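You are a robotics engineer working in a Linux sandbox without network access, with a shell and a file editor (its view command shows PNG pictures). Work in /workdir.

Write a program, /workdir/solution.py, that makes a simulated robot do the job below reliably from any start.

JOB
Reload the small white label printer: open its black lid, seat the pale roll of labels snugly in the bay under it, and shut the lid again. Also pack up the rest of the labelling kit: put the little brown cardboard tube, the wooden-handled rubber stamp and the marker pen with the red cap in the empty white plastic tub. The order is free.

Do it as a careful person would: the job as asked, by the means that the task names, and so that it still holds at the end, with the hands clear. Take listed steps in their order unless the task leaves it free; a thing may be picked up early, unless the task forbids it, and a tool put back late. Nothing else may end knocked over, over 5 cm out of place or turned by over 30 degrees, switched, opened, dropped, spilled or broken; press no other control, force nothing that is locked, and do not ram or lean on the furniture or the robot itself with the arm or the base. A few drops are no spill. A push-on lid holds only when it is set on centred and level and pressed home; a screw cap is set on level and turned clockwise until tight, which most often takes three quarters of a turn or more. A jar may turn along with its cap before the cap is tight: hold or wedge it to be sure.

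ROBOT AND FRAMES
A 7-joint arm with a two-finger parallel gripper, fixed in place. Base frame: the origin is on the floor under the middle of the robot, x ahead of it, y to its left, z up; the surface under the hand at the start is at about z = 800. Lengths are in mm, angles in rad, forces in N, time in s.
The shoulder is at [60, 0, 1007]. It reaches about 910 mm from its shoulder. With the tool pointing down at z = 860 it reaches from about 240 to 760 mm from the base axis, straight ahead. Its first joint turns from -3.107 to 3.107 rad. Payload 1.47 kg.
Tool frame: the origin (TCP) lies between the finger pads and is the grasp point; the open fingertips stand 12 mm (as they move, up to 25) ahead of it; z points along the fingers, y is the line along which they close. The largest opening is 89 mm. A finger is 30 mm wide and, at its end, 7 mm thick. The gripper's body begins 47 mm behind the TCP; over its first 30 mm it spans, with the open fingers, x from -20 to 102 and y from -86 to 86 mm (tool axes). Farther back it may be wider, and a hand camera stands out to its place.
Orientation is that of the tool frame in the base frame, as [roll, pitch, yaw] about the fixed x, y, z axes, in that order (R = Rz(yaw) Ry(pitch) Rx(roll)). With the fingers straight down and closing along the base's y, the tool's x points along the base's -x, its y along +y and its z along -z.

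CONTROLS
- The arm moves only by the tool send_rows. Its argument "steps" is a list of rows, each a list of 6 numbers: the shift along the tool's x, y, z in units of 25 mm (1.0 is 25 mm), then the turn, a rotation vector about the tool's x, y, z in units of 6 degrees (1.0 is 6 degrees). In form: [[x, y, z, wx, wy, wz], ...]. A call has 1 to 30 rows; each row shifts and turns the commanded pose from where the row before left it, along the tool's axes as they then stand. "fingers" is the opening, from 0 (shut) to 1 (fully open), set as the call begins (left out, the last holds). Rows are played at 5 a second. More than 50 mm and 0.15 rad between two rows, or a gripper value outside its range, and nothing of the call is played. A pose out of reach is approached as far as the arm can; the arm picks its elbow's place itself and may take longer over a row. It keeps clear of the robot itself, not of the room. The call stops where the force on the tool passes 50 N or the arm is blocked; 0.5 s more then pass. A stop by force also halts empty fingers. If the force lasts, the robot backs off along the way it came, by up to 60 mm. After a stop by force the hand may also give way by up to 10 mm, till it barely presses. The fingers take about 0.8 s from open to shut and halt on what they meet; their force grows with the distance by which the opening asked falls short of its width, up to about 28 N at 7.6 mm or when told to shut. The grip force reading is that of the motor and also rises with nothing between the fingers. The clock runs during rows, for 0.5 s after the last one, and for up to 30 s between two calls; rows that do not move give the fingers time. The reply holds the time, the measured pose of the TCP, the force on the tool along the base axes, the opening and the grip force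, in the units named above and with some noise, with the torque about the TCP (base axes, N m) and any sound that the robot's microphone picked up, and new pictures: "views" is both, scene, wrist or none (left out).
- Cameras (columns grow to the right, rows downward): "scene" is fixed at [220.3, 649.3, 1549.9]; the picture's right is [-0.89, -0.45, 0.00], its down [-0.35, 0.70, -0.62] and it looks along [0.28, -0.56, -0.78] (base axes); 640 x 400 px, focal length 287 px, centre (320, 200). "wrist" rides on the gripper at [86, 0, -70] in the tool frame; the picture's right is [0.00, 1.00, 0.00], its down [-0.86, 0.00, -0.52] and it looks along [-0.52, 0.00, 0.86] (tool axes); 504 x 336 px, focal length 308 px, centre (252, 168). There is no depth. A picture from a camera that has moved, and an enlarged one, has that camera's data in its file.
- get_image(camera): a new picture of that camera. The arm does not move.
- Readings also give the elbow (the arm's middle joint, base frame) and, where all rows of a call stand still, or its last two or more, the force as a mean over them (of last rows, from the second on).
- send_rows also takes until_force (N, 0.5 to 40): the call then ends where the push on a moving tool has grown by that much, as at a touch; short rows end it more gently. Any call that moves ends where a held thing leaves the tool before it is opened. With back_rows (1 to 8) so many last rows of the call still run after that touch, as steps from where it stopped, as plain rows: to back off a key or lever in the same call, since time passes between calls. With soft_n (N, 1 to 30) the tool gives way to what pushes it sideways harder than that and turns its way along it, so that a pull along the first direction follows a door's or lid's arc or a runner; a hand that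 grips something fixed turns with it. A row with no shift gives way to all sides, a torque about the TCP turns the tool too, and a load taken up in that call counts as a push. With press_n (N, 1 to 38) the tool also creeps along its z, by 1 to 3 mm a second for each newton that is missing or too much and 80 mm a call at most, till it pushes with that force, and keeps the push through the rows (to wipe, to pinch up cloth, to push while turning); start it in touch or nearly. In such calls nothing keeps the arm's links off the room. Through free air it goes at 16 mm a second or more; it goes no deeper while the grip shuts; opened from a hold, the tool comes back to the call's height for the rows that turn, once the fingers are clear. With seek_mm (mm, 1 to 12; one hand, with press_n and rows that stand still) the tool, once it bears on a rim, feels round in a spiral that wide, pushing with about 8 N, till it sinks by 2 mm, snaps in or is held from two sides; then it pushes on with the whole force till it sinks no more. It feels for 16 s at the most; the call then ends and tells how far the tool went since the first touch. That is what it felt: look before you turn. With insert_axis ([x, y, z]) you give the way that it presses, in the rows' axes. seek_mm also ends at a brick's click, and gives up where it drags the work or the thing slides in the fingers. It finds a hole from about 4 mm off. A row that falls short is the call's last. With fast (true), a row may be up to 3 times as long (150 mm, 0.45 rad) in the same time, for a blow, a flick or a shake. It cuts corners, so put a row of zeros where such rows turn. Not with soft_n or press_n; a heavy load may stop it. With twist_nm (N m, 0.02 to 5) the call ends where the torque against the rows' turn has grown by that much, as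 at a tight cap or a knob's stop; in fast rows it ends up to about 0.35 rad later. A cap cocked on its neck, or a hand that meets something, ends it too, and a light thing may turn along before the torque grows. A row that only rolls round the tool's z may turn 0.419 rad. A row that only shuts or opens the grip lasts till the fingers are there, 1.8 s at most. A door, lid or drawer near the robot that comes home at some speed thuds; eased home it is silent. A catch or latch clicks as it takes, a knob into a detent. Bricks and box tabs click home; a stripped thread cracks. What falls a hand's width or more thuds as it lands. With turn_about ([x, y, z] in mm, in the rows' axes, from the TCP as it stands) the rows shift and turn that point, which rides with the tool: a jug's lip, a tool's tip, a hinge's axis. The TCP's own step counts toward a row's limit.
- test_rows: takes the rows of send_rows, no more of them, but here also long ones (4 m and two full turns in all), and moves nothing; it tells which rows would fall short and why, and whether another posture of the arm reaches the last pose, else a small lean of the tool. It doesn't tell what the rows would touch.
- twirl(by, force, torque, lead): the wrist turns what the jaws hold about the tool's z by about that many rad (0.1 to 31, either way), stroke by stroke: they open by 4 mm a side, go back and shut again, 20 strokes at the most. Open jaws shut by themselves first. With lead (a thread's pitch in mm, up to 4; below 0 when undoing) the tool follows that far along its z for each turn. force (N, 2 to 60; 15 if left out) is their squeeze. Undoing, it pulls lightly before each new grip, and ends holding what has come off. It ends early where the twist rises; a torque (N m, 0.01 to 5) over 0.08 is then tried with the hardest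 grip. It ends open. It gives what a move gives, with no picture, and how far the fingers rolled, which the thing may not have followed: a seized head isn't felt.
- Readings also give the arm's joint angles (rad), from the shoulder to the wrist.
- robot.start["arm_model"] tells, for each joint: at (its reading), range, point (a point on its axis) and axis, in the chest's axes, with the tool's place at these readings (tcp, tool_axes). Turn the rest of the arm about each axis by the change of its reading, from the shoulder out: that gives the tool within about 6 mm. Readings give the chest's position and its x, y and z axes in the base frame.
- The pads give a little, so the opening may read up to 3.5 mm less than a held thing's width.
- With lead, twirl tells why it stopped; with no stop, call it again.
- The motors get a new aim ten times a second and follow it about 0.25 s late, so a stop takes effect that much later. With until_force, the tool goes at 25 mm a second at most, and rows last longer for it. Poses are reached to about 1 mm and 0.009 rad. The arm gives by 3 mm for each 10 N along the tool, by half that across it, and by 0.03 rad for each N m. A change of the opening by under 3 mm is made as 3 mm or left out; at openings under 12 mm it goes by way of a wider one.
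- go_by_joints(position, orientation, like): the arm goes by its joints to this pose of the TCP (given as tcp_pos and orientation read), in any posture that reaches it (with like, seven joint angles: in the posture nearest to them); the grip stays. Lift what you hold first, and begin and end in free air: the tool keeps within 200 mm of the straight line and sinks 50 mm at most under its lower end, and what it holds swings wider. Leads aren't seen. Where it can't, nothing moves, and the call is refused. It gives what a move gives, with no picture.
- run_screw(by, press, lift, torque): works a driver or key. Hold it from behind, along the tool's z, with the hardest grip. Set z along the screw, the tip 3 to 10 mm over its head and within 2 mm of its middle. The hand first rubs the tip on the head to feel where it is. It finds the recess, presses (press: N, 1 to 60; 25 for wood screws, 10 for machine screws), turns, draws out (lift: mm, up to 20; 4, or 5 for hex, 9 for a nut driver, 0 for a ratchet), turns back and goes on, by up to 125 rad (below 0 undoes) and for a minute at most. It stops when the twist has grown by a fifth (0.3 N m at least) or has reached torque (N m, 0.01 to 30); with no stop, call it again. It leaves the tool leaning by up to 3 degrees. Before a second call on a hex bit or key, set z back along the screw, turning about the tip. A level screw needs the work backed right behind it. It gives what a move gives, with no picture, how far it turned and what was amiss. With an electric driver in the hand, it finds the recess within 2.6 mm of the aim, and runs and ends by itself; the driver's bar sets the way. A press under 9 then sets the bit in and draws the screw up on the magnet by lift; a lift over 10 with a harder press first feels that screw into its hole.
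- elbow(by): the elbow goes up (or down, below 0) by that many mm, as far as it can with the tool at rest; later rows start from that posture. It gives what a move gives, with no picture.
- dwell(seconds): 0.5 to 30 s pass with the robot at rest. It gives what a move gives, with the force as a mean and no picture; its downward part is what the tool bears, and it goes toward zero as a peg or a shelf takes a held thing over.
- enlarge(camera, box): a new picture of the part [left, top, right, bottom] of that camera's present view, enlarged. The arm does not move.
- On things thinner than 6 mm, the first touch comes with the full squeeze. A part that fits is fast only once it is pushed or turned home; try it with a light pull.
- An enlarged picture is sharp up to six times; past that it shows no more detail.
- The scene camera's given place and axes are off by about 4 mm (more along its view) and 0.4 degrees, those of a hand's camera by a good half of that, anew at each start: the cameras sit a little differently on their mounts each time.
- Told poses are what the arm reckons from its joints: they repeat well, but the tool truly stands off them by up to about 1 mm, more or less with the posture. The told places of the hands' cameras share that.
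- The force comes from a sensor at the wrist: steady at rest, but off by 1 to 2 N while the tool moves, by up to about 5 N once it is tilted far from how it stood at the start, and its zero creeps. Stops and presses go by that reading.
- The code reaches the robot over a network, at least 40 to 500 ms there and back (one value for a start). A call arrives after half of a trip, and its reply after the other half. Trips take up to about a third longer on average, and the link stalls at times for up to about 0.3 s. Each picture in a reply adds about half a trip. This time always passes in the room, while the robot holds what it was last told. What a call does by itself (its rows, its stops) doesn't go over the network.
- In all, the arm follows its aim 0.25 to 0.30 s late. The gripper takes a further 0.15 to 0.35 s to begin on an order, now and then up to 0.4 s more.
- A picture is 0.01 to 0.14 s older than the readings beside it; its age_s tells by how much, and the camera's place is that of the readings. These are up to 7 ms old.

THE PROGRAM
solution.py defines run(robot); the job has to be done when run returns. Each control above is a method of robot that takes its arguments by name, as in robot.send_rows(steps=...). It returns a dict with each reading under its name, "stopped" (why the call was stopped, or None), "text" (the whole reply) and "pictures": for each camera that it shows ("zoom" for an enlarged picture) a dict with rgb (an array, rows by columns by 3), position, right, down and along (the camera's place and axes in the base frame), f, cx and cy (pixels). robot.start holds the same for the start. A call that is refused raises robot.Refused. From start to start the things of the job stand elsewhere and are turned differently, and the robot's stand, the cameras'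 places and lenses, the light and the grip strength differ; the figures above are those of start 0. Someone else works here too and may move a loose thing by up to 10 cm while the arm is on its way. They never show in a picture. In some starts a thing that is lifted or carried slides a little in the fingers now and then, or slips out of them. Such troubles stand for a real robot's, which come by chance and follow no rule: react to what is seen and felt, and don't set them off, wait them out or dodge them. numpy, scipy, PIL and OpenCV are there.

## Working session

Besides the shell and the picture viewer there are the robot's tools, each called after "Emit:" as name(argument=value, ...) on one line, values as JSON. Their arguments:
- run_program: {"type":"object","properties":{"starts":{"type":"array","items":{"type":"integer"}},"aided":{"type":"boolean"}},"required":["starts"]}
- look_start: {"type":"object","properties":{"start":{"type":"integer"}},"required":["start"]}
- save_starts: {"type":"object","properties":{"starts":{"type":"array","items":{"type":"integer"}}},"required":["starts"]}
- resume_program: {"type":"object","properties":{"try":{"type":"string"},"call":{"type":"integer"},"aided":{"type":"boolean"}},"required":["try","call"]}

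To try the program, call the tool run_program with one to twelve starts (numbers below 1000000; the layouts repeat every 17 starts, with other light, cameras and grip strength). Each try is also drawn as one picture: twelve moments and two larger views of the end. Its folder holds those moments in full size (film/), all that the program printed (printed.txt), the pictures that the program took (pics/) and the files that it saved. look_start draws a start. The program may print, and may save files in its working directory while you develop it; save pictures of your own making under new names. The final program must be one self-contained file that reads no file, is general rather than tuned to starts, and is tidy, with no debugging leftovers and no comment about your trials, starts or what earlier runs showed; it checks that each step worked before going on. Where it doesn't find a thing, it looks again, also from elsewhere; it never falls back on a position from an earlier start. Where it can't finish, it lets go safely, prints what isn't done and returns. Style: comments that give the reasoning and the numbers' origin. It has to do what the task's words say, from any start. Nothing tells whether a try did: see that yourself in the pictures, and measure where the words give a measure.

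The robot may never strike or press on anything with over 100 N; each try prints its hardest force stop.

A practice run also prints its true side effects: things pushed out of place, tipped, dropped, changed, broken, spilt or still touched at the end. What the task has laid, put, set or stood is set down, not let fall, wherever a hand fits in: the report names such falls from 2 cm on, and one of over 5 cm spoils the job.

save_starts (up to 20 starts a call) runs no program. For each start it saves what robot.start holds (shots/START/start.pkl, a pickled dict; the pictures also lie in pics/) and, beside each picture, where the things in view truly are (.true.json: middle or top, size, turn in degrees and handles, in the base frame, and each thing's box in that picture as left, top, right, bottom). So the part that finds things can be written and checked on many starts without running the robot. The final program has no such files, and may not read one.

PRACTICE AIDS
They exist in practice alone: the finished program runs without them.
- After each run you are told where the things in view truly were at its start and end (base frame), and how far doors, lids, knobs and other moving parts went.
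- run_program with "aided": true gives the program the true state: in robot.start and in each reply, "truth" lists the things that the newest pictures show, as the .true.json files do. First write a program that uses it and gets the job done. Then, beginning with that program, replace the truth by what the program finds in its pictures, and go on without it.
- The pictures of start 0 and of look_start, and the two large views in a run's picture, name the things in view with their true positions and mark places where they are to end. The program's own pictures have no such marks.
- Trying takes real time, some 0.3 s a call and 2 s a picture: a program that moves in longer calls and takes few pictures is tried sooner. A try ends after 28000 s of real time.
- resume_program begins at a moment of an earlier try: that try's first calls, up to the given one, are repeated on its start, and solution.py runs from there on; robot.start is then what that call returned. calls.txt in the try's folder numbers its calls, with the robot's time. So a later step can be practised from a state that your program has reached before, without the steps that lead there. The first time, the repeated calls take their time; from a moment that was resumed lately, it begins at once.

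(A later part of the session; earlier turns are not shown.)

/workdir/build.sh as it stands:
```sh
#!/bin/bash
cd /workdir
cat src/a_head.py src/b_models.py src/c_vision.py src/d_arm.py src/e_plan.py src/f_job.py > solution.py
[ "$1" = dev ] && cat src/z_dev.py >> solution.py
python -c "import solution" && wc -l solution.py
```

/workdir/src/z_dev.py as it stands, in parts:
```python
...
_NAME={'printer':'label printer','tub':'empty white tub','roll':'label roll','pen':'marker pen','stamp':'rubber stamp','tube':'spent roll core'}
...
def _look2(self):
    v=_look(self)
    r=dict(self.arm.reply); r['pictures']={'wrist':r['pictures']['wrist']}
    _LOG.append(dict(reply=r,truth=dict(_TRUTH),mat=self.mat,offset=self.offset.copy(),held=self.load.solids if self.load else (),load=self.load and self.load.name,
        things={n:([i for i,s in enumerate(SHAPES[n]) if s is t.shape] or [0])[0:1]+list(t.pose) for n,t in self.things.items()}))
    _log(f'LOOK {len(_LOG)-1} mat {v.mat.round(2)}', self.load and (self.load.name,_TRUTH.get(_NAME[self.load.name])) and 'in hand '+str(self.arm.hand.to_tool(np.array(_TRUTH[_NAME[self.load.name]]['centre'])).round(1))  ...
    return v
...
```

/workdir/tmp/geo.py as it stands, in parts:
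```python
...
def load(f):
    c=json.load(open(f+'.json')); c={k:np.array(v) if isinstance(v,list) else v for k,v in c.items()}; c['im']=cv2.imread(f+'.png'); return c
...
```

```bash
cd /workdir && sed -n 1,520p solution.py
```

```text
"""Reload the label printer and pack the rest of the labelling kit into the empty tub.

Everything is found with the hand camera, by fitting the outlines of simple solid models to
its pictures. Each thing is looked at again just before it is touched, since it may have been
moved, and every grip, set-down and lid stroke is checked before the next step begins.

Lengths are in mm, angles in rad, forces in N. A thing's own frame has its origin on the
surface that it rests on, x along its length and z up. Its pose is (x, y, z, yaw) in the base
frame. The hand's orientation is given as a heading (where its camera side points) and a lean
(a level vector: which way the fingertips tilt from straight down, and by how much).
"""
import copy
import itertools
from collections import defaultdict
from contextlib import suppress
from dataclasses import dataclass, replace
from functools import cached_property, lru_cache, partial

import cv2
import numpy as np
from scipy import ndimage
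from scipy.spatial.transform import Rotation

TABLE = 800.0                           # height of the counter
UP = np.array([0.0, 0.0, 1.0])
UPRIGHT = np.zeros(3)                   # no lean


# ---------------------------------------------------------------------------------- geometry

def ahead(angle):
    """The level unit vector with this heading."""
    return np.array([np.cos(angle), np.sin(angle), 0.0])


def wrap(angle, period=2 * np.pi):
    return (angle + period / 2) % period - period / 2


def turn(rotvec):
    return Rotation.from_rotvec(rotvec).as_matrix()


def to_base(pose, points):
    return np.asarray(points, float) @ turn(UP * pose[3]).T + pose[:3]


def to_own(pose, points):
    return (np.asarray(points, float) - pose[:3]) @ turn(UP * pose[3])


def tool_axes(heading, lean=UPRIGHT):
    return turn(np.cross(lean, UP)) @ turn(UP * heading) @ np.diag([1.0, -1.0, -1.0])


def heading_and_lean(axes):
    """The inverse of tool_axes."""
    level = axes[:, 2] * [1, 1, 0]
    size = np.linalg.norm(level)
    lean = level * np.arctan2(size, -axes[2, 2]) / max(size, 1e-9)
    x = turn(np.cross(UP, lean)) @ axes[:, 0]
    return np.arctan2(x[1], x[0]), lean


def box(xs, ys, zs):
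    return np.array(list(itertools.product(xs, ys, zs)), float)


def circle(radius, count=24):
    angles = np.arange(count) * 2 * np.pi / count
    return radius * np.cos(angles), radius * np.sin(angles)


def rod(radius, start, end):
    """A cylinder that lies on the ground along x."""
    y, z = circle(radius)
    return np.vstack([np.c_[np.full_like(y, x), y, z + radius] for x in (start, end)])


def discs(*levels):
    """A solid of revolution about z, from (radius, height) pairs."""
    return np.vstack([np.c_[(*circle(radius), np.full(24, z))] for radius, z in levels])


def rounded(half_x, half_y, radius, z):
    """A level rectangle with round corners."""
    x, y = circle(radius, 32)
    return np.c_[x + np.sign(x + 1e-6) * (half_x - radius),
                 y + np.sign(y + 1e-6) * (half_y - radius), np.full(32, z)]


def skin(solids, spacing):
    """Points about this far apart on the faces of the boxes that enclose these solids."""
    points = []
    for solid in solids:
        low, high = solid.min(0), solid.max(0)
        grid = box(*(np.linspace(a, b, max(round((b - a) / spacing), 1) + 1)
                     for a, b in zip(low, high)))
        points.append(grid[((grid == low) | (grid == high)).any(1)])
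    return np.vstack(points)


def box_distance(points, solid):
    """Signed distance from the box that encloses the points of `solid`."""
    low, high = solid.min(0), solid.max(0)
    out = np.maximum(low - points, points - high)
    return np.linalg.norm(np.maximum(out, 0), axis=-1) + np.minimum(out.max(-1), 0)


# ------------------------------------------------------------------------------------ models

@dataclass(eq=False)
class Shape:
    """A thing in one resting position, as convex parts. Later parts hide earlier ones."""
    parts: list                         # (colour, corner points)
    key: int                            # the part whose colour blob starts a search
    period: float                       # the turn after which it looks the same again
    grain: float                        # the step of a rough fit, finer than its narrowest part
    filled: tuple = None                # the parts that show one even colour (default: all)
    rings: tuple = (0.25, 0.65)         # where they show it, from the middle (0) to the outline (1)

    def tipped(self, rotvec):
        """The same thing after it has fallen over by this rotation."""
        parts = [(colour, points @ turn(rotvec).T) for colour, points in self.parts]
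        every = np.vstack([points for _, points in parts])
        shift = (every.min(0) + every.max(0)) / 2 * [1, 1, 0] + UP * every[:, 2].min()
        return Shape([(colour, points - shift) for colour, points in parts],
                     self.key, 2 * np.pi, self.grain, self.filled)


# The sizes below are those of the things themselves.
ROLL_RADIUS, ROLL_LENGTH = 24.0, 57.0
TUBE_RADIUS, TUBE_LENGTH = 6.0, 57.0
PEN_RADIUS = 8.5
KNOB_RADIUS, KNOB_HEIGHT = 16.0, 62.0
TUB_HALF = np.array([92.5, 67.5])       # the outside of its 7 mm wide rim
TUB_CORNER, TUB_HEIGHT, TUB_FLOOR = 22.0, 60.0, 4.0
TUB_TAPER = 0.19                        # its walls draw in by 10 mm from rim to floor
# The printer's x runs from its paper tray to the hinge at its back.
HINGE = np.array([92.0, 0.0, 75.0])
BAY = np.array([53.0, 0.0, 14.0])       # middle of the floor of the 68 mm square bay
BAY_RIM, LID_TOP = 72.0, 78.0
BAY_SIDES = box(np.arange(20, 87, 3), (-36, 36), [BAY_RIM])
TAB, TAB_WIDTH, TAB_TOP = np.array([22.0, 0.0, 87.0]), 32.0, 94.0
LID_AJAR, LID_OPEN = np.radians([54, 105])      # half way, and at the hinge's stop

ROLL = Shape([("pale", rod(ROLL_RADIUS, -ROLL_LENGTH / 2, ROLL_LENGTH / 2))], 0, np.pi, 8)
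ROLL_ON_END = Shape([("pale", discs((ROLL_RADIUS, 0), (ROLL_RADIUS, ROLL_LENGTH)))], 0, 0.1, 8)
TUBE = Shape([("wood", rod(TUBE_RADIUS, -TUBE_LENGTH / 2, TUBE_LENGTH / 2))], 0, np.pi, 5)
PEN = Shape([("red", rod(PEN_RADIUS, -67, -59)), ("pale", rod(PEN_RADIUS, -59, 23)),
             ("red", rod(9, 25, 65))], 2, 2 * np.pi, 6)
STAMP = Shape([("wood", box((-30, 30), (-14, 14), (3, 18))),
               ("wood", discs((7.5, 18), (7.5, 36))),
               ("wood", discs((7.5, 36), (14.5, 54), (KNOB_RADIUS, KNOB_HEIGHT), (15, 68),
                              (11.5, 74), (5, 78)))],
              2, np.pi, 7, filled=(1, 2))       # the block bears a white label
# A fallen stamp rests on its knob and on a long or on a short edge of its block.
STAMP_ON_SIDE = STAMP.tipped([np.pi / 2, 0, 0])
STAMP_ON_END = STAMP.tipped([0, np.radians(107), 0])
TUB = Shape([("pale", rounded(*TUB_HALF, TUB_CORNER, TUB_HEIGHT - 1))], 0, np.pi, 20,
            rings=(0.8, 0.9))                   # what lies in it puts its floor in shadow


def swung(points, angle):
    """Points of the shut lid, once it is open by this angle."""
    return (np.asarray(points, float) - HINGE) @ turn([0, angle, 0]).T + HINGE


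def printer_shape(lid_angle):
    body = np.vstack([rounded(41, 39, 6, z) for z in (10, 61)]) + [-27, 0, 0]
    return Shape([("green", box((-92, -68), (-33, 33), (33, 34))),
                  ("pale", box((14, 92), (-39, 39), (6, BAY_RIM))),
                  ("pale", body),
                  ("dark", swung(box((14, 92), (-39, 39), (73, LID_TOP)), lid_angle)),
                  ("dark", swung(box((19, 25), (-16, 16), (LID_TOP, TAB_TOP)), lid_angle))],
                 2, 2 * np.pi, 8, filled=(0, 2, 3))     # the open bay is dark with shadow


PRINTER_SHUT, PRINTER_AJAR, PRINTER_OPEN = map(printer_shape, (0.0, LID_AJAR, LID_OPEN))

SHAPES = {"printer": [PRINTER_SHUT, PRINTER_AJAR, PRINTER_OPEN], "tub": [TUB],
          "roll": [ROLL, ROLL_ON_END], "pen": [PEN],
          "stamp": [STAMP, STAMP_ON_SIDE, STAMP_ON_END], "tube": [TUBE]}


@dataclass(eq=False)
class Thing:
    shape: Shape
    pose: np.ndarray
    score: float = 1.0                  # how well the picture matched, 0 to 1
    seen: float = 1.0                   # the share of its outline that was in the picture

    def solids(self):
        return [to_base(self.pose, points) for _, points in self.shape.parts]

    def distance(self, points):
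        """Signed distance of base frame points from this thing; for the tub, from its wall."""
        own = to_own(self.pose, points)
        if self.shape is not TUB:
            return np.min([box_distance(own, solid) for _, solid in self.shape.parts], axis=0)
        depth = TUB_HEIGHT - own[..., 2]
        across = np.abs(beyond_rim(own) + 3.5 + TUB_TAPER * np.maximum(depth, 0)) - 3.5
        return np.where(depth > 0, across, np.hypot(np.maximum(across, 0), depth))


def beyond_rim(own):
    """How far points in the tub's frame lie outside its rim, seen from above."""
    out = np.abs(own[..., :2]) - TUB_HALF + TUB_CORNER
    return (np.linalg.norm(np.maximum(out, 0), axis=-1) + np.minimum(out.max(-1), 0)
            - TUB_CORNER)


CAMERA = np.array([86.0, 0.0, -70.0])   # in the tool frame
CAMERA_TILT = np.arcsin(0.5174)         # it looks back toward the fingertips by this much
FULL_OPENING = 89.0


def tip_length(opening):
    """How far the fingertips stand ahead of the TCP: 12 mm wide open, 25 mm at most.

    The fingers swing on 55 mm links, which stand straight at an opening of 18 mm.
    """
    return np.sqrt(55.0 ** 2 - (opening / 2 - 9) ** 2) - 30.0


def finger_boxes(opening):
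    """Both fingers in the tool frame: tip plate, the rib on its back, joint, link and knuckle."""
    tip, half = tip_length(opening), opening / 2
    one = [box((-15, 15), (half, half + 7), (tip - 38, tip)),
           box((-8, 8), (half + 7, half + 14), (tip - 38, tip - 7)),
           box((-16, 16), (half, half + 19), (tip - 57, tip - 35)),
           box((-12, 12), (half + 12, half + 34), (tip - 68, tip - 54)),
           box((-7, 7), (half + 30, min(half + 50, 86)), (tip - 85, tip - 64))]
    return one + [solid * [1, -1, 1] for solid in one]


# Palm, housing, wrist, the block on the housing's back, the camera's bracket and the camera.
HAND_BODY = [box((-24, 24), (-51, 51), (-85, -47)), box((-35, 35), (-50, 50), (-147, -85)),
             box((-42, 42), (-50, 50), (-220, -147)), box((-56, -35), (-18, 18), (-120, -83)),
             box((35, 72), (-10, 10), (-125, -88)), box((72, 110), (-18, 18), (-100, -62))]


@lru_cache
def hand_points(opening):
    """Points all over the hand, in the tool frame."""
    return np.vstack([skin(finger_boxes(opening), 12), skin(HAND_BODY, 20)])


# ------------------------------------------------------------------------------------ vision

MAT_DRIFT = np.array([0.15, 0.015, 0.015])


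def ramp(value, low, high):
    """0 at `low`, 1 at `high`, straight in between."""
    return np.clip((value - low) / (high - low), 0, 1)


def blur(image, sigma):
    return cv2.GaussianBlur(image, (0, 0), sigma)


def log_colour(rgb):
    """Brightness, red over green and green over blue, as logarithms: light only shifts them."""
    log = np.log(rgb + 4)
    return np.stack([log.mean(-1), log[..., 0] - log[..., 1], log[..., 1] - log[..., 2]], -1)


def mat_colour(colours, guess):
    """The commonest colour near `guess`."""
    colours = colours[::4, ::4].reshape(-1, 3)
    for spread in ([0.3, 0.04, 0.04], [0.15, 0.03, 0.03], [0.1, 0.03, 0.03]):
        weights = np.exp(-0.5 * (((colours - guess) / spread) ** 2).sum(1)) + 1e-12
        guess = weights @ colours / weights.sum()
    return guess


def bare_ground(colours):
    """1 on large smooth areas. Fruit, crates and bowls are full of edges."""
    colours = blur(colours, 1.0) * np.float32([1, 2, 2])
    slope = np.sqrt((np.array(np.gradient(colours, axis=(0, 1))) ** 2).sum((0, 3)))
    smooth = cv2.morphologyEx(np.uint8(slope < 0.03), cv2.MORPH_OPEN, np.ones((5, 5)))
    _, areas, sizes, _ = cv2.connectedComponentsWithStats(smooth)
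    return np.float32(sizes[areas, cv2.CC_STAT_AREA] > 4000) * smooth


class View:
    """A picture of the hand camera, with its colours taken relative to the grey mat."""

    def __init__(self, reply, mat=None, offset=(0.0, 0.0), held=()):
        picture = reply["pictures"]["wrist"]
        self.axes = np.array([picture[k] for k in ("right", "down", "along")], float)
        self.position = np.array(picture["position"], float) + np.dot(offset, self.axes[:2])
        self.focal = picture["f"]
        self.centre = np.array([picture["cx"], picture["cy"]]) - 0.5    # as array indices
        rgb = blur(picture["rgb"].astype(np.float32), 0.6)
        self.size = rgb.shape[:2]
        self.picture = np.uint8(np.sqrt(255 * rgb))     # with the shadows lifted
        colours = log_colour(rgb)
        if mat is None:                 # the mat fills most of the middle of a first view
            rows, columns = self.size
            middle = colours[rows // 8:rows * 5 // 8, columns // 3:columns * 5 // 6]
            mat = mat_colour(colours, np.median(middle.reshape(-1, 3), axis=0))
        # Exposure changes a little with the view, tint hardly does.
        self.mat = mat + np.clip(mat_colour(colours, mat) - mat, -MAT_DRIFT, MAT_DRIFT)
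        light, warm, yellow = np.moveaxis((colours - self.mat).astype(np.float32), -1, 0)
        # Typical (light, warm, yellow): white things (0.7, 0, 0.1), the tub (0.55, -0.07, 0),
        # wood and card (0.3, 0.18, 0.35), the cap (0, 0.9, 0.1), the tray (-0.35, -0.35, 0.2).
        pale = (ramp(light, 0.12, 0.35) * ramp(np.abs(warm), 0.2, 0.13)
                * ramp(yellow, 0.33, 0.25) * ramp(warm + yellow, -0.22, -0.14))
        self.match = {
            "pale": pale, "dark": 1 - pale,
            "wood": ramp(yellow, 0.14, 0.25) * ramp(warm, 0.03, 0.1) * ramp(warm, 0.6, 0.45),
            "red": ramp(warm - yellow, 0.1, 0.3) * ramp(warm, 0.2, 0.35),
            "green": ramp(warm, -0.08, -0.2)}
        # Edges are placed on plain differences, which blur alike on both of their sides. Each
        # is scaled so that a clear edge of that colour gives a step of about 2.
        scale = np.exp(self.mat[0] + np.array([[2, 1], [-1, 1], [-1, -2]]) @ self.mat[1:] / 3)
        red, green, blue = np.moveaxis(rgb / scale.astype(np.float32), -1, 0)
        self.edge = {"pale": (red + green + blue) * 1.3, "wood": (red - blue) * 5,
                     "red": (red - green) * 4, "green": (green - red) * 16}
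        self.blurred = {}
        # Fruit skin has white highlights, so its green is spread a little to cover them.
        self.fruit = blur(ramp(yellow - warm, 0.15, 0.35) * self.match["green"], 4) > 0.12
        self.bare = bare_ground(colours)
        tcp = np.array(reply["tcp_pos"], float)
        axes = Rotation.from_euler("xyz", reply["orientation"]).as_matrix()
        own = [solid @ axes.T + tcp for solid in finger_boxes(reply["width"]) + list(held)]
        self.visible = 1 - self.cover(own, 5).astype(np.float32)

    def project(self, points):
        local = (points - self.position) @ self.axes.T
        return self.centre + self.focal * local[..., :2] / np.maximum(local[..., 2:], 5)

    def on_level(self, pixel, height):
        """Where the ray through a pixel meets the level plane at this height."""
        ray = (pixel - self.centre) / self.focal @ self.axes[:2] + self.axes[2]
        return self.position + ray * (height - self.position[2]) / np.minimum(ray[..., 2:], -1e-3)

    def pixel_size(self, points):
        return np.maximum((points - self.position) @ self.axes[2], 5) / self.focal

    def cover(self, solids, margin=0):
        """The pixels that these convex solids cover."""
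        mask = np.zeros(self.size, np.uint8)
        for solid in solids:
            corners = np.clip(self.project(solid), -5000, 5000).round().astype(np.int32)
            cv2.fillConvexPoly(mask, cv2.convexHull(corners), 1)
        return cv2.dilate(mask, np.ones((2 * margin + 1,) * 2, np.uint8))

    def without(self, things):
        """This view, with the parts that these things take up left out."""
        view = copy.copy(self)
        solids = [solid for thing in things for solid in thing.solids()]
        view.visible = self.visible * (1 - self.cover(solids, 2))
        return view

    def share(self, image, points):
        """The mean of an image over those of the points that are in view."""
        pixels = self.project(points)[None]
        shown = self.sample(self.visible, pixels)
        return (self.sample(image, pixels) * shown).sum() / (shown.sum() + 0.5)

    def ground_map(self, things):
        """1 on bare ground and on these things, -1 on clutter, 0 where it does not show."""
        known, near = self.bare > 0, self.bare > 0
        for thing in things:            # fruit may hang over the tub's rim
            own = ~self.fruit if thing.shape is TUB else True
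            known = known | (self.cover(thing.solids()) > 0) & own
            near = near | (self.cover(thing.solids(), 8) > 0) & own
        # Mere lines, such as the mat's border and the edges of shadows, are no clutter.
        disc = cv2.getStructuringElement(cv2.MORPH_ELLIPSE, (17, 17))
        clutter = cv2.morphologyEx(np.uint8(~near), cv2.MORPH_OPEN, disc)
        return (np.float32(known) - clutter) * self.visible

    @staticmethod
    def sample(image, pixels, outside=0.0):
        pixels = np.ascontiguousarray(pixels, np.float32)
        return cv2.remap(image, pixels, None, cv2.INTER_LINEAR, borderValue=outside)

    def edge_map(self, colour, reach):
        """The edge image of a colour, smoothed to suit samples `reach` pixels off the edge."""
        step = max(round(np.log2(reach) * 2), 0)
        if (colour, step) not in self.blurred:
            self.blurred[colour, step] = blur(self.edge[colour], 0.55 * 2 ** (step / 2))
        return self.blurred[colour, step]


def surface_points(first, second):
    """Points on the surfaces that show in two views, taken side by side 45 mm apart."""
    baseline = second.position - first.position
    right = baseline / np.linalg.norm(baseline)
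    down = np.cross(first.axes[2], right)
    axes = np.array([right, down / np.linalg.norm(down), np.cross(right, down)])
    lens = np.diag([first.focal, first.focal, 1.0])
    lens[:2, 2] = first.centre
    # Both are turned so that their rows run along the baseline. The matcher needs a left margin.
    pair = []
    for view in (first, second):
        warp = lens @ axes @ view.axes.T @ np.linalg.inv(lens)
        turned = cv2.warpPerspective(view.picture, warp, view.size[::-1])
        pair.append(np.pad(turned, ((0, 0), (96, 0), (0, 0))))
    # Shifts of 16 to 96 pixels cover depths of 860 to 145 mm. The rest are the usual settings.
    matcher = cv2.StereoSGBM_create(minDisparity=16, numDisparities=80, blockSize=7,
                                    P1=1200, P2=4700, disp12MaxDiff=1, preFilterCap=31,
                                    uniquenessRatio=15, speckleWindowSize=150, speckleRange=1)
    shifts = matcher.compute(*pair)[:, 96:] / 16
    rows, columns = np.indices(first.size)
    rays = np.stack([columns, rows, np.ones(first.size)], -1) @ np.linalg.inv(lens).T @ axes
    depths = first.focal * np.linalg.norm(baseline) / np.maximum(shifts, 16)
    points = first.position + depths[..., None] * rays
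    shown = [view.sample(view.visible, view.project(points)) > 0.9 for view in (first, second)]
    return points[(shifts >= 16) & shown[0] & shown[1]]


class Template:
    """What a shape should look like near one pose: points on its outline and inside it."""

    def __init__(self, view, shape, pose):
        self.view = view
        hulls = []
        for _, points in shape.parts:
            pixels = view.project(to_base(pose, points)).astype(np.float32)
            order = cv2.convexHull(pixels, returnPoints=False)[:, 0]
            sides = np.roll(pixels[order], -1, 0) - pixels[order]
            lengths = np.linalg.norm(sides, axis=1) + 1e-6
            normals = sides[:, ::-1] * [1, -1] / lengths[:, None]
            hulls.append((points[order], lengths, normals, (normals * pixels[order]).sum(1)))
        colours = np.array([colour for colour, _ in shape.parts] + ["none"])

        def part_at(pixels):
            top = np.full(len(pixels), -1)
            for index, (_, _, normals, limits) in enumerate(hulls):
                top[(pixels @ normals.T <= limits).all(1)] = index
            return top

        spacing = sum(hull[1].sum() for hull in hulls) / 140
        self.outline, self.inside = [], []
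        for index, (corners, lengths, normals, _) in enumerate(hulls):
            ends = np.cumsum(lengths)
            along = np.arange(0.5 * min(spacing, ends[-1]), ends[-1], spacing)
            side = np.searchsorted(ends, along)
            share = ((ends[side] - along) / lengths[side])[:, None]
            points = corners[side] * share + np.roll(corners, -1, 0)[side] * (1 - share)
            pixels, normals = view.project(to_base(pose, points)), normals[side]
            within, beyond = part_at(pixels - normals), colours[part_at(pixels + 2 * normals)]
            colour = colours[index]
            keep = (within == index) & (beyond != colour)
            if colour == "dark":        # the lid is as dark as the mat: only its edge on white
                keep, normals = keep & (beyond == "pale"), -normals
            if keep.any():
                self.outline.append(("pale" if colour == "dark" else colour,
                                     points[keep], normals[keep]))
            if shape.filled is None or index in shape.filled:
                middle = points.mean(0)
                inner = np.vstack([middle + (points[::3] - middle) * k for k in shape.rings])
                inner = inner[part_at(view.project(to_base(pose, inner))) == index]
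                if len(inner):
                    self.inside.append((colour, inner))

    def pixels(self, poses, points):
        cos, sin = np.cos(poses[:, 3:]), np.sin(poses[:, 3:])
        x, y, z = points.T
        turned = np.stack([cos * x - sin * y, sin * x + cos * y, z + 0 * cos], -1)
        return self.view.project(turned + poses[:, None, :3])

    def rate(self, poses, reach):
        """(match, share of the outline in view) for each pose.

        The match is the colour step across the outline, `reach` pixels to either side, times
        the share of the inside that has the right colour.
        """
        view = self.view
        steps, shown, fills, fill_shown = [], [], [], []
        for colour, points, normals in self.outline:
            pixels, image = self.pixels(poses, points), view.edge_map(colour, reach)
            inner, outer = pixels - reach * normals, pixels + reach * normals
            steps.append(np.tanh(view.sample(image, inner) - view.sample(image, outer)))
            shown.append(view.sample(view.visible, inner) * view.sample(view.visible, outer))
        for colour, points in self.inside:
            pixels = self.pixels(poses, points)
            fills.append(view.sample(view.match[colour], pixels))
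            fill_shown.append(view.sample(view.visible, pixels))
        if not steps or not fills:
            return np.zeros(len(poses)), np.zeros(len(poses))
        steps, shown, fills, fill_shown = map(np.hstack, (steps, shown, fills, fill_shown))
        step = np.maximum((steps * shown).sum(1), 0) / (shown.sum(1) + 3)
        fill = (fills * fill_shown).sum(1) / (fill_shown.sum(1) + 0.5)
        return step * fill, shown.mean(1)


def best_nearby(view, shape, pose, step, turns):
    """The best pose on a grid two steps to each side, and `turns` steps round."""
    radius = max(np.linalg.norm(points[:, :2], axis=1).max() for _, points in shape.parts)
    shifts = np.arange(-2, 3) * step
    grid = itertools.product(shifts, shifts, [0], np.arange(-turns, turns + 1) * step / radius)
    poses = pose + np.array(list(grid))
    reach = max(max(step, 1.8) / view.pixel_size(pose[:3]), 1.5)    # models are good to 2 mm
    score, seen = Template(view, shape, pose).rate(poses, reach)
    best = np.argmax(score * ramp(seen, 0.2, 0.5))      # do not slide out of the picture
    return Thing(shape, poses[best], score[best], seen[best])


def rated(view, thing, slack):
    """The thing as it stands, rated by a view in which it may be off by `slack` mm."""
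    reach = max(slack / view.pixel_size(thing.pose[:3]), 1.5)
    [score], [seen] = Template(view, thing.shape, thing.pose).rate(thing.pose[None], reach)
    return replace(thing, score=score, seen=seen)


def refine(view, thing, step=None):
    """Fit a thing that lies within two steps of its given pose, to a quarter of a mm."""
    step = step or thing.shape.grain
    while step > 0.15:
        thing = best_nearby(view, thing.shape, thing.pose, step, 2)
        step *= 0.55
    return thing


def search(view, shape, allowed, ground=TABLE):
```

```bash
cd /workdir && python - <<'E'
p='src/z_dev.py';s=open(p).read()
s=s.replace("(self.load.name,_TRUTH.get(_NAME[self.load.name]))","_TRUTH.get(_NAME[self.load.name])")
open(p,'w').write(s)
E
./build.sh dev; sed -n 520,1000p solution.py
```

```text
1613 solution.py
def search(view, shape, allowed, ground=TABLE):
    """Fit the shape to the blobs of its colour at which allowed(point) holds; best first."""
    colour, points = shape.parts[shape.key]
    half = np.ptp(points, axis=0)[:2].min() / 2
    key = points.mean(0) * [1, 1, 0] + UP * (points[:, 2].max() - min(half, 12))
    radius = half / view.pixel_size(view.on_level(view.centre, ground + key[2]))
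    shrink = max(radius / 4, 1)         # blobs show as well in a smaller picture
    image = cv2.resize(view.match[colour] * view.visible, None, fx=1 / shrink, fy=1 / shrink,
                       interpolation=cv2.INTER_AREA)
    blobs = blur(image, 0.7 * radius / shrink) - blur(image, 1.8 * radius / shrink)
    rough = []
    for _ in range(30):
        row, column = np.unravel_index(blobs.argmax(), blobs.shape)
        if blobs[row, column] < 0.1 or len(rough) == 8:
            break
        cv2.circle(blobs, (int(column), int(row)), int(1.5 * radius / shrink) + 1, 0, -1)
        spot = view.on_level((np.array([column, row]) + 0.5) * shrink - 0.5, ground + key[2])
        if allowed(spot):
            starts = [np.append(spot - turn(UP * yaw) @ key, yaw)
                      for yaw in np.arange(0, shape.period - 0.01, np.pi / 12)]
            rough.append(max((best_nearby(view, shape, pose, shape.grain, 1) for pose in starts),
                             key=trust))
    return sorted((refine(view, thing) for thing in rough if thing.score > 0.15),
                  key=trust, reverse=True)


def trust(thing):
    """A match counts for less where much of the thing was hidden."""
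    return thing.score * (0.4 + 0.6 * ramp(thing.seen, 0.3, 0.9))


# --------------------------------------------------------------------------------------- arm

SHOULDER = np.array([60.0, 0.0, 1007.0])
UPPER_ARM, FOREARM = 298.0, 351.0
WRIST_BALL = discs((20, -52), (45, -32), (55, 0))[::3]          # its lower half, from its centre
LEAST_REACH, EASY_REACH, FULL_REACH = 170.0, 595.0, 625.0       # from shoulder to wrist centre
EASY_TWIST, FULL_TWIST = np.radians([145, 170])                 # the last joint stops at 175


class Trouble(Exception):
    """A step did not work out."""


class FellShort(Trouble):
    """The arm did not get all the way, though the hand met nothing."""


def azimuth(point):
    return np.arctan2(point[1] - SHOULDER[1], point[0] - SHOULDER[0])


@dataclass(eq=False)
class Hand:
    """A pose of the hand. Its heading is not wrapped, so that turns keep off the joint's stop."""
    tcp: np.ndarray
    heading: float
    lean: np.ndarray

    @classmethod
    def of(cls, tcp, axes, twist=0.0):
        return cls(np.array(tcp, float), *heading_and_lean(axes)).unwound(twist)

    @classmethod
    def with_tips(cls, point, axes, opening):
        """The pose that has the middle of the fingertips at this point."""
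        return cls.of(point - axes[:, 2] * tip_length(opening), axes)

    @classmethod
    def looking_down(cls, camera, heading):
        """The pose that has the camera at this point, looking straight down."""
        axes = tool_axes(heading, ahead(heading) * CAMERA_TILT)
        return cls.of(camera - axes @ CAMERA, axes)

    @cached_property
    def axes(self):
        return tool_axes(self.heading, self.lean)

    def unwound(self, twist=0.0):
        """The same pose, its heading written within half a turn of outward plus `twist`."""
        middle = azimuth(self.tcp) + twist
        return Hand(self.tcp, middle + wrap(self.heading - middle), self.lean)

    def shifted(self, by):
        return Hand(self.tcp + by, self.heading, self.lean)

    def to_base(self, points):
        return points @ self.axes.T + self.tcp

    def to_tool(self, points):
        return (points - self.tcp) @ self.axes

    def twist(self):
        return abs(self.heading - azimuth(self.tcp))

    def wrist(self):
        """From shoulder to wrist centre, which lies 247 mm behind the TCP and 76 mm inward."""
        along = self.axes[:, 2]
        outward = self.tcp - SHOULDER
        outward = outward - along * (outward @ along)
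        return self.tcp - 247 * along - 76 * outward / np.linalg.norm(outward) - SHOULDER

    def reach(self):
        return np.linalg.norm(self.wrist())

    def points(self, opening):
        """Points all over the hand and the wrist, in the base frame."""
        return np.vstack([self.to_base(hand_points(opening)), SHOULDER + self.wrist() + WRIST_BALL])

    def elbow_back(self):
        """How far behind the shoulder the raised elbow comes, toward the scene camera's mast."""
        reach = self.reach()
        bend = (UPPER_ARM ** 2 + reach ** 2 - FOREARM ** 2) / (2 * UPPER_ARM * reach)
        return -UPPER_ARM * np.cos(np.arcsin(self.wrist()[2] / reach) + np.arccos(min(bend, 1)))

    def within_reach(self):
        """This pose, drawn toward the robot as far as the arm needs."""
        hand = self
        while hand.reach() > FULL_REACH and hand.tcp[0] > 400:
            hand = hand.shifted(-5 * ahead(azimuth(hand.tcp)))
        return hand

    def way_to(self, goal, step):
        """Poses up to the goal, at most `step` mm and 0.135 rad apart (a row may turn 0.15)."""
        shift, spin, tilt = goal.tcp - self.tcp, goal.heading - self.heading, goal.lean - self.lean
        turned = np.hypot(spin, np.linalg.norm(tilt))
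        count = int(max(np.linalg.norm(shift) / step, turned / 0.135)) + 1
        return [Hand(self.tcp + t * shift, self.heading + t * spin, self.lean + t * tilt)
                for t in np.arange(1, count + 1) / count]


class Arm:
    def __init__(self, robot):
        self.robot = robot
        self.note(robot.start)

    def note(self, reply):
        axes = Rotation.from_euler("xyz", reply["orientation"]).as_matrix()
        self.hand = Hand.of(reply["tcp_pos"], axes, twist=-reply["joint angles"][6])
        self.opening = reply["width"]
        self.reply = reply
        return reply

    def follow(self, goals, step=45, opening=None, **options):
        """Go through these poses in straight lines. Returns why it stopped early, if it did."""
        way = [self.hand]
        for goal in goals:
            way += way[-1].way_to(goal, step)
        if opening is not None:
            options["fingers"] = float(np.clip(opening / FULL_OPENING, 0, 1))
        for first in range(1, len(way), 30):
            part = [self.hand] + way[first:first + 30]
            rows = [[*a.to_tool(b.tcp) / 25,
                     *Rotation.from_matrix(a.axes.T @ b.axes).as_rotvec(degrees=True) / 6]
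                    for a, b in zip(part, part[1:])]
            reply = self.note(self.robot.send_rows(steps=np.array(rows).tolist(), **options))
            if reply["stopped"]:
                return reply["stopped"]
            # At the limit of its reach or of a joint, the arm falls short without a stop.
            if (np.linalg.norm(self.hand.tcp - part[-1].tcp) > 6
                    or np.abs(self.hand.axes - part[-1].axes).max() > 0.06):
                return "the arm fell short"
        return None

    def move(self, *goals, **options):
        stop = self.follow(goals, **options)
        if stop:
            raise Trouble(f"a move ended early: {stop}")

    def swing(self, *goals, **options):
        """A move through free air. If the arm's posture stops it, raise the elbow and go on."""
        if abs(self.reply["joint angles"][2]) > 0.9:    # the elbow has drifted down to one side
            self.note(self.robot.elbow(by=200))
        stop = self.follow(goals, **options)
        if stop and "force" not in stop:
            self.note(self.robot.elbow(by=200))
            stop = self.follow(goals[-2:], step=20, **options)
        if stop:
            raise (Trouble if "force" in stop else FellShort)(f"a move ended early: {stop}")

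    def grip(self, opening):
        """Drive the fingers and give them a second to get there. Returns the opening read."""
        self.note(self.robot.send_rows(steps=[[0.0] * 6] * 5,
                                       fingers=float(np.clip(opening / FULL_OPENING, 0, 1))))
        return self.opening

    def press(self, limit):
        """Push down, harder and harder, till something clicks or the force reaches the limit."""
        for _ in range(12):             # the arm gives by 3 mm for each 10 N, so 2 mm add 7 N
            reply = self.note(self.robot.send_rows(steps=[[0, 0, 2 / 25, 0, 0, 0], [0.0] * 6]))
            if "click" in str(reply.get("heard")):
                return True
            if reply["stopped"] or reply["contact_force"][2] > limit:
                break
        return False

    def picture(self):
        """A picture of the hand camera. The still row lets the arm settle for it."""
        return self.note(self.robot.send_rows(steps=[[0.0] * 6], views="wrist"))

    def unwind(self):
        """Get back to the plain posture if shoulder or wrist has flipped over.

        They can flip when they pass through their straight position, and then soon meet a stop.
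        The change is made high over the mat, with the upper arm upright so that it sweeps little.
        """
        joints = self.reply["joint angles"]
        if max(abs(joints[2]), abs(joints[4])) < 2.0 and joints[5] > -0.3:
            return
        angle = float(np.clip(azimuth(self.hand.tcp), 0.2, 0.6))
        point = SHOULDER + 430 * ahead(angle) + 160 * UP
        raised = self.hand.shifted(UP * (point - self.hand.tcp)).within_reach()
        self.follow([raised, replace(raised, tcp=point)])
        with suppress(self.robot.Refused):
            self.note(self.robot.go_by_joints(
                position=point.tolist(), orientation=[np.pi, 0.0, angle],
                like=[angle, -0.1, 0.0, 1.6, 0.0, 1.6, 0.0]))


# ---------------------------------------------------------------------------------- planning

HOVER = 110.0                           # a thing is approached from this far above
RELEASE = 5.0                           # each finger opens by this much to let go
STACKING = 8.0                          # the cost of standing the stamp on another thing
LEANS = np.radians([0, 12, -12, 24, -24])


@dataclass(eq=False)
class Grip:
    """A way to hold a thing, in the thing's own frame."""
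    point: np.ndarray                   # what comes between the pads
    depth: float                        # how far the fingertips go past that point
    width: float
    heading: float
    lean: float                         # toward the heading
    play: float                         # room beside each finger on the way down
    penalty: float = 0.0
    setback: float = 0.0                # how far the point lies to the camera's side of the fingers

    def opening(self):
        return self.width + 2 * self.play

    def hand(self, pose, roll=0.0):
        """The hand on a thing at this pose; `roll` turns both about the thing's length."""
        axes = (turn(UP * pose[3]) @ turn([roll, 0, 0])
                @ tool_axes(self.heading, ahead(self.heading) * self.lean))
        tips = to_base(pose, self.point) + axes @ [-self.setback, 0, self.depth]
        return Hand.with_tips(tips, axes, self.width)


def grips(point, depth, width, headings, leans=LEANS, penalty=0.0):
    for heading, lean, play in itertools.product(headings, leans, (11.0, 6.0)):
        # The lower corner of a leaning finger, 15 mm from its middle, stays 2 mm off the ground.
        deepest = (point[2] - 2 - 15 * abs(np.sin(lean))) / np.cos(lean)
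        yield Grip(np.array(point, float), min(depth, deepest), width, heading, lean, play,
                   penalty + (play < 10) + max(2 - deepest, 0) * 0.5)


ACROSS, BY_ENDS = (0.0, np.pi), (np.pi / 2, -np.pi / 2)     # headings on a thing's x
ALL_ROUND = np.arange(12) * np.pi / 6
# A roll that stands on end is taken with this lean and laid down with a quarter turn less. The
# two keep the back of the hand and the camera equally far off the counter.
STEEP = np.radians(58)
# Roll and fingers together are wider than the bay, so the roll goes in held by the top 11 mm
# of its ends. It then slides the last 2 cm, where no finger fits.
ROLL_DEPTH = 11.0
ROLL_SETBACK = 3.0                      # keeps the camera off the open lid
SEATING_GRIPS = [replace(grip, setback=ROLL_SETBACK) for grip in
                 grips((0, 0, ROLL_RADIUS), ROLL_DEPTH - ROLL_RADIUS, ROLL_LENGTH, BY_ENDS)]
GRIPS = {
    PEN: [*grips((0, 0, PEN_RADIUS), 6, 2 * PEN_RADIUS, ACROSS),
          *grips((-32, 0, PEN_RADIUS), 6, 2 * PEN_RADIUS, ACROSS, penalty=4.0)],
    TUBE: [*grips((0, 0, TUBE_RADIUS), 4, 2 * TUBE_RADIUS, ACROSS, penalty=1.0),
           *grips((0, 0, TUBE_RADIUS), 4, TUBE_LENGTH, BY_ENDS)],
    STAMP: list(grips((0, 0, KNOB_HEIGHT), 14, 2 * KNOB_RADIUS, ALL_ROUND)),
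    ROLL: [*grips((0, 0, ROLL_RADIUS), 10, 2 * ROLL_RADIUS, ACROSS, penalty=12.0),
           *grips((0, 0, ROLL_RADIUS), 0, ROLL_LENGTH, BY_ENDS, penalty=12.0)],
    ROLL_ON_END: list(grips((0, 0, ROLL_LENGTH / 2), 10, 2 * ROLL_RADIUS, ALL_ROUND, [STEEP]))}
[USUAL_STAMP_GRIP, _] = grips((0, 0, KNOB_HEIGHT), 14, 2 * KNOB_RADIUS, [np.pi / 2], LEANS[1:2])
[ROLL_LAID_OVER, _] = grips((0, 0, ROLL_RADIUS), 10, 2 * ROLL_RADIUS, [0.0], [STEEP - np.pi / 2])
for fallen, headings in ((STAMP_ON_SIDE, BY_ENDS), (STAMP_ON_END, ACROSS)):
    knob = fallen.parts[2][1][48:72].mean(0)        # the middle of the knob's widest disc
    GRIPS[fallen] = list(grips(knob, 12, 2 * KNOB_RADIUS, headings))


def strain(hand, hover=HOVER):
    """The cost of a pose to the arm, with the hover above it: 0 is easy, 50 is out of reach."""
    above = hand.shifted(UP * hover)
    near, far = sorted([hand.reach(), above.reach()])
    return (3 * ramp(far, EASY_REACH, FULL_REACH) + max(far - FULL_REACH, LEAST_REACH - near, 0)
            + np.interp(hand.twist(), [1.0, EASY_TWIST, FULL_TWIST, np.pi], [0, 3, 25, 100])
            + 4 * ramp(above.elbow_back(), 60, 160) + 3 * np.linalg.norm(hand.lean))


def crowding(gap):
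    """The cost of passing a thing by this gap: none from 10 mm on, 10 at 2 mm, then steep."""
    return 10 * ramp(gap, 10, 2) ** 2 + 5 * np.maximum(2 - gap, 0)


class Clutter:
    """Where things that are no part of the job stand, as a cost for each place in space.

    A place is clear if some picture shows bare ground behind it, which gives sharp outlines,
    or if it lies above the surface that pairs of pictures have measured there.
    """
    CORNER, CELL = np.array([340.0, -450.0, TABLE]), np.array([4.0, 4.0, 25.0])
    CELLS = (150, 300, 12)

    def __init__(self):
        self.suspect, self.clear = np.zeros((2, *self.CELLS), bool)
        self.tops = np.full(self.CELLS[:2], 250.0)      # till measured, anything may be tall
        self.tall = np.zeros(self.CELLS[:2], bool)
        self.costs = np.zeros(self.CELLS)

    def measure(self, surfaces):
        """Take the heights over the counter from these sets of surface points."""
        heights = np.ma.masked_all((len(surfaces), *self.CELLS[:2]))
        for layer, points in zip(heights, surfaces):
            points = points[np.argsort(points[:, 2])]   # so that the highest is written last
            cells = np.round((points - self.CORNER) / self.CELL).astype(int)[:, :2]
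            inside = ((cells >= 0) & (cells < self.CELLS[:2])).all(1) & (points[:, 2] > TABLE - 20)
            layer[tuple(cells[inside].T)] = points[inside, 2] - TABLE
        # Medians get rid of false matches. Glossy fruit seems up to 20 mm lower than it is.
        tops = ndimage.median_filter(np.ma.median(heights, axis=0).filled(-np.inf), 3)
        nearby = ndimage.maximum_filter(tops, 7)
        self.tops = np.where(np.isfinite(nearby), np.maximum(nearby, 0) + 20, self.tops)
        # What is taller than any thing of the job is clutter, whatever its colour.
        self.tall = ndimage.binary_opening(tops > TAB_TOP + 20, np.ones((4, 4)))

    def add(self, view, things):
        places = self.CORNER + np.indices(self.CELLS).reshape(3, self.CELLS[0], -1).T * self.CELL
        marks = view.sample(view.ground_map(things), view.project(places)).T.reshape(self.CELLS)
        # What shows nearer than x = 390 is the counter's edge or the robot's foot.
        behind = view.on_level(view.project(places), TABLE)[..., 0].T.reshape(self.CELLS)
        self.suspect |= (marks < -0.5) & (behind > 390)
        self.clear |= marks > 0.5
        below = np.arange(self.CELLS[2]) * self.CELL[2] <= self.tops[..., None]
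        # Nothing is thinner than three cells, or hangs out by more than 70 mm from its foot.
        blocked = ndimage.binary_opening(self.suspect & ~self.clear, np.ones((3, 3, 1)))
        blocked &= ndimage.distance_transform_edt(~blocked[..., :1], self.CELL) < 70
        blocked = (blocked | self.tall[..., None]) & below
        # The hand comes from above, so a place is as bad as any over it.
        blocked = np.maximum.accumulate(blocked[..., ::-1], axis=2)[..., ::-1]
        self.costs = np.zeros(self.CELLS)
        for level in np.flatnonzero(blocked.any((0, 1))):
            outside, inside = (ndimage.distance_transform_edt(mask, self.CELL[0])
                               for mask in (~blocked[..., level], blocked[..., level]))
            # Piled fruit topples at a touch, unlike the job's things: it gets a wider berth.
            self.costs[..., level] = 4 * crowding(outside - inside - self.CELL[0])

    def cost(self, points):
        """The cost of the worst point in each set of points."""
        cells = np.moveaxis((points - self.CORNER) / self.CELL, -1, 0)
        return ndimage.map_coordinates(self.costs, cells, order=1).max(-1)


class Counter:
    """What is known of the counter: the things of the job, and the clutter round them."""

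    def __init__(self):
        self.things = {}
        self.clutter = Clutter()
        self.failed = []                # (name, hand) of grips and set-downs that went wrong

    def others(self, *names):
        return [thing for name, thing in self.things.items() if name not in names]

    def packed(self, name):
        """What lies in the tub, other than this thing."""
        return [thing for thing in self.others(name, "tub") if self.in_tub(thing.pose[:3])]

    @staticmethod
    def gap(points, things):
        """The least distance of each set of points from these things."""
        return np.min([thing.distance(points).min(-1) for thing in things]
                      + [np.full(points.shape[:-2], 100.0)], axis=0)

    def risk(self, name, points, leeway=0.0):
        """The cost of lowering each set of points, which belong to a thing or its hand, to here."""
        packed = [thing for thing in self.packed(name) if thing.shape is not STAMP]
        rest = [thing for thing in self.others(name) if thing not in packed]
        gap = np.minimum(self.gap(points, rest), self.gap(points[:, ::3] + UP * 35, rest))
        # To touch what already lies in the tub does little harm.
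        return (crowding(gap + leeway) + 0.3 * np.minimum(crowding(self.gap(points, packed)), 40)
                + self.clutter.cost(points))

    def failures(self, name, hand):
        """How often taking this thing or setting it down went wrong with the hand about here."""
        return sum(other == name and np.linalg.norm(hand.tcp - tried.tcp) < 25
                   and abs(hand.heading - tried.heading) < 0.4 for other, tried in self.failed)

    def grip_costs(self, name, choices):
        """{grip: cost} for taking a thing in each of these ways, cheapest first."""
        costs = {}
        for grip in choices:
            hand = grip.hand(self.things[name].pose)
            risk = self.risk(name, hand.points(grip.opening())[None])[0]
            costs[grip] = grip.penalty + strain(hand) + risk + 6 * self.failures(name, hand)
        return dict(sorted(costs.items(), key=lambda entry: entry[1]))

    def spots_in_tub(self, name, shape):
        """(cost, pose) of the places on the tub's floor that have room for this shape."""
        tub = self.things["tub"]
        body = skin([points for _, points in shape.parts], 12)
        grid = box(np.arange(-60, 61, 10), np.arange(-40, 41, 8), [TUB_FLOOR])
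        poses, bodies = [], []
        for yaw in np.arange(24) * np.pi / 12:
            points = grid[:, None] + body @ turn(UP * yaw).T
            fits = beyond_rim(points).max(1) < -17      # rim and taper take 17 mm
            poses += [np.append(spot, tub.pose[3] + yaw) for spot in to_base(tub.pose, grid[fits])]
            bodies += list(to_base(tub.pose, points[fits]))
        bodies = np.array(bodies)
        costs = self.risk(name, bodies, leeway=4)       # the sloping wall guides what brushes it
        # The stamp falls over unless it stands on the bare floor, so it needs a place of its own.
        if name == "stamp":
            costs += STACKING * (self.gap(bodies, self.packed(name)) < 2)
        elif self.things.get("stamp") not in self.packed(name):
            costs += np.min([cost + STACKING * (Thing(STAMP, pose).distance(bodies).min(1) < 4)
                             for cost, pose in self.stamp_places()], axis=0)
        return [(costs[index], poses[index]) for index in np.argsort(costs)[:600]]

    def stamp_places(self):
        """(cost, pose) of the best place for the stamp in each 30 mm square of the tub."""
        squares = defaultdict(list)
        for cost, pose in self.spots_in_tub("stamp", STAMP):
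            squares[tuple(pose[:2] // 30)].append((cost, pose))
        return [self.best_place("stamp", STAMP, USUAL_STAMP_GRIP, spots)[:2]
                for spots in squares.values()]

    def spots_on_mat(self, name, near):
        """(cost, pose) of bare places round a point, with room for the hand on all sides."""
        grid = box(np.arange(360, 640, 20), np.arange(-100, 500, 20), [TABLE])
        patch = grid[:, None] + np.vstack([discs((radius, 10)) for radius in (25, 50, 75)])
        costs = (crowding(self.gap(patch, self.others(name)) - 10) + self.clutter.cost(patch)
                 + 0.01 * np.linalg.norm(grid[:, :2] - near[:2], axis=1))
        return [(costs[index], np.append(grid[index], yaw))
                for index in np.argsort(costs)[:10] for yaw in np.arange(12) * np.pi / 6]

    def in_tub(self, point):
        return "tub" in self.things and beyond_rim(to_own(self.things["tub"].pose, point)) < -7

    def best_place(self, name, shape, grip, spots):
        """(cost, pose, hand) of the best of these spots for a thing that is held this way."""
        options, opening = [], grip.width + 2 * RELEASE
        for roll in LEANS if shape in (PEN, TUBE) and grip.heading in ACROSS else [0.0]:
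            for yaw in {pose[3] for _, pose in spots}:
                hand = grip.hand(np.array([0, 0, 0, yaw]), roll)
                # A finger that is rolled down meets the ground before the thing does.
                tips = hand.to_base(np.vstack(finger_boxes(opening)))
                hand = hand.shifted(UP * max(1 - tips[:, 2].min(), 0))
                for cost, pose in spots:
                    if pose[3] == yaw:
                        there = hand.shifted(pose[:3]).unwound()
                        options.append((cost + strain(there), pose, there))
        options.sort(key=lambda option: option[0])
        best = (np.inf, None, None)
        while options and options[0][0] < best[0] - 0.3:
            batch, options = options[:50], options[50:]
            risks = self.risk(name, np.array([hand.points(opening) for _, _, hand in batch]))
            for (cost, pose, hand), risk in zip(batch, risks):
                cost += risk + 25 * self.failures(name, hand)
                if cost < best[0]:
                    best = (cost, pose, hand)
        return best

    def packing_grip(self, name):
        """The grip that suits both where a thing lies and where it is to go in the tub."""
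        shape = self.things[name].shape
        spots = self.spots_in_tub(name, shape)
        tried, best = set(), (np.inf, None)
        for grip, cost in self.grip_costs(name, GRIPS[shape]).items():
            if cost + spots[0][0] > best[0]:
                break
            kind = (grip.width, grip.lean, grip.point[0] * np.cos(grip.heading))
            if kind not in tried:       # grips of one kind fit the tub alike
                tried.add(kind)
                total = cost + self.best_place(name, shape, grip, spots)[0]
                if total < best[0]:
                    best = (total, grip)
        return best[1]
```

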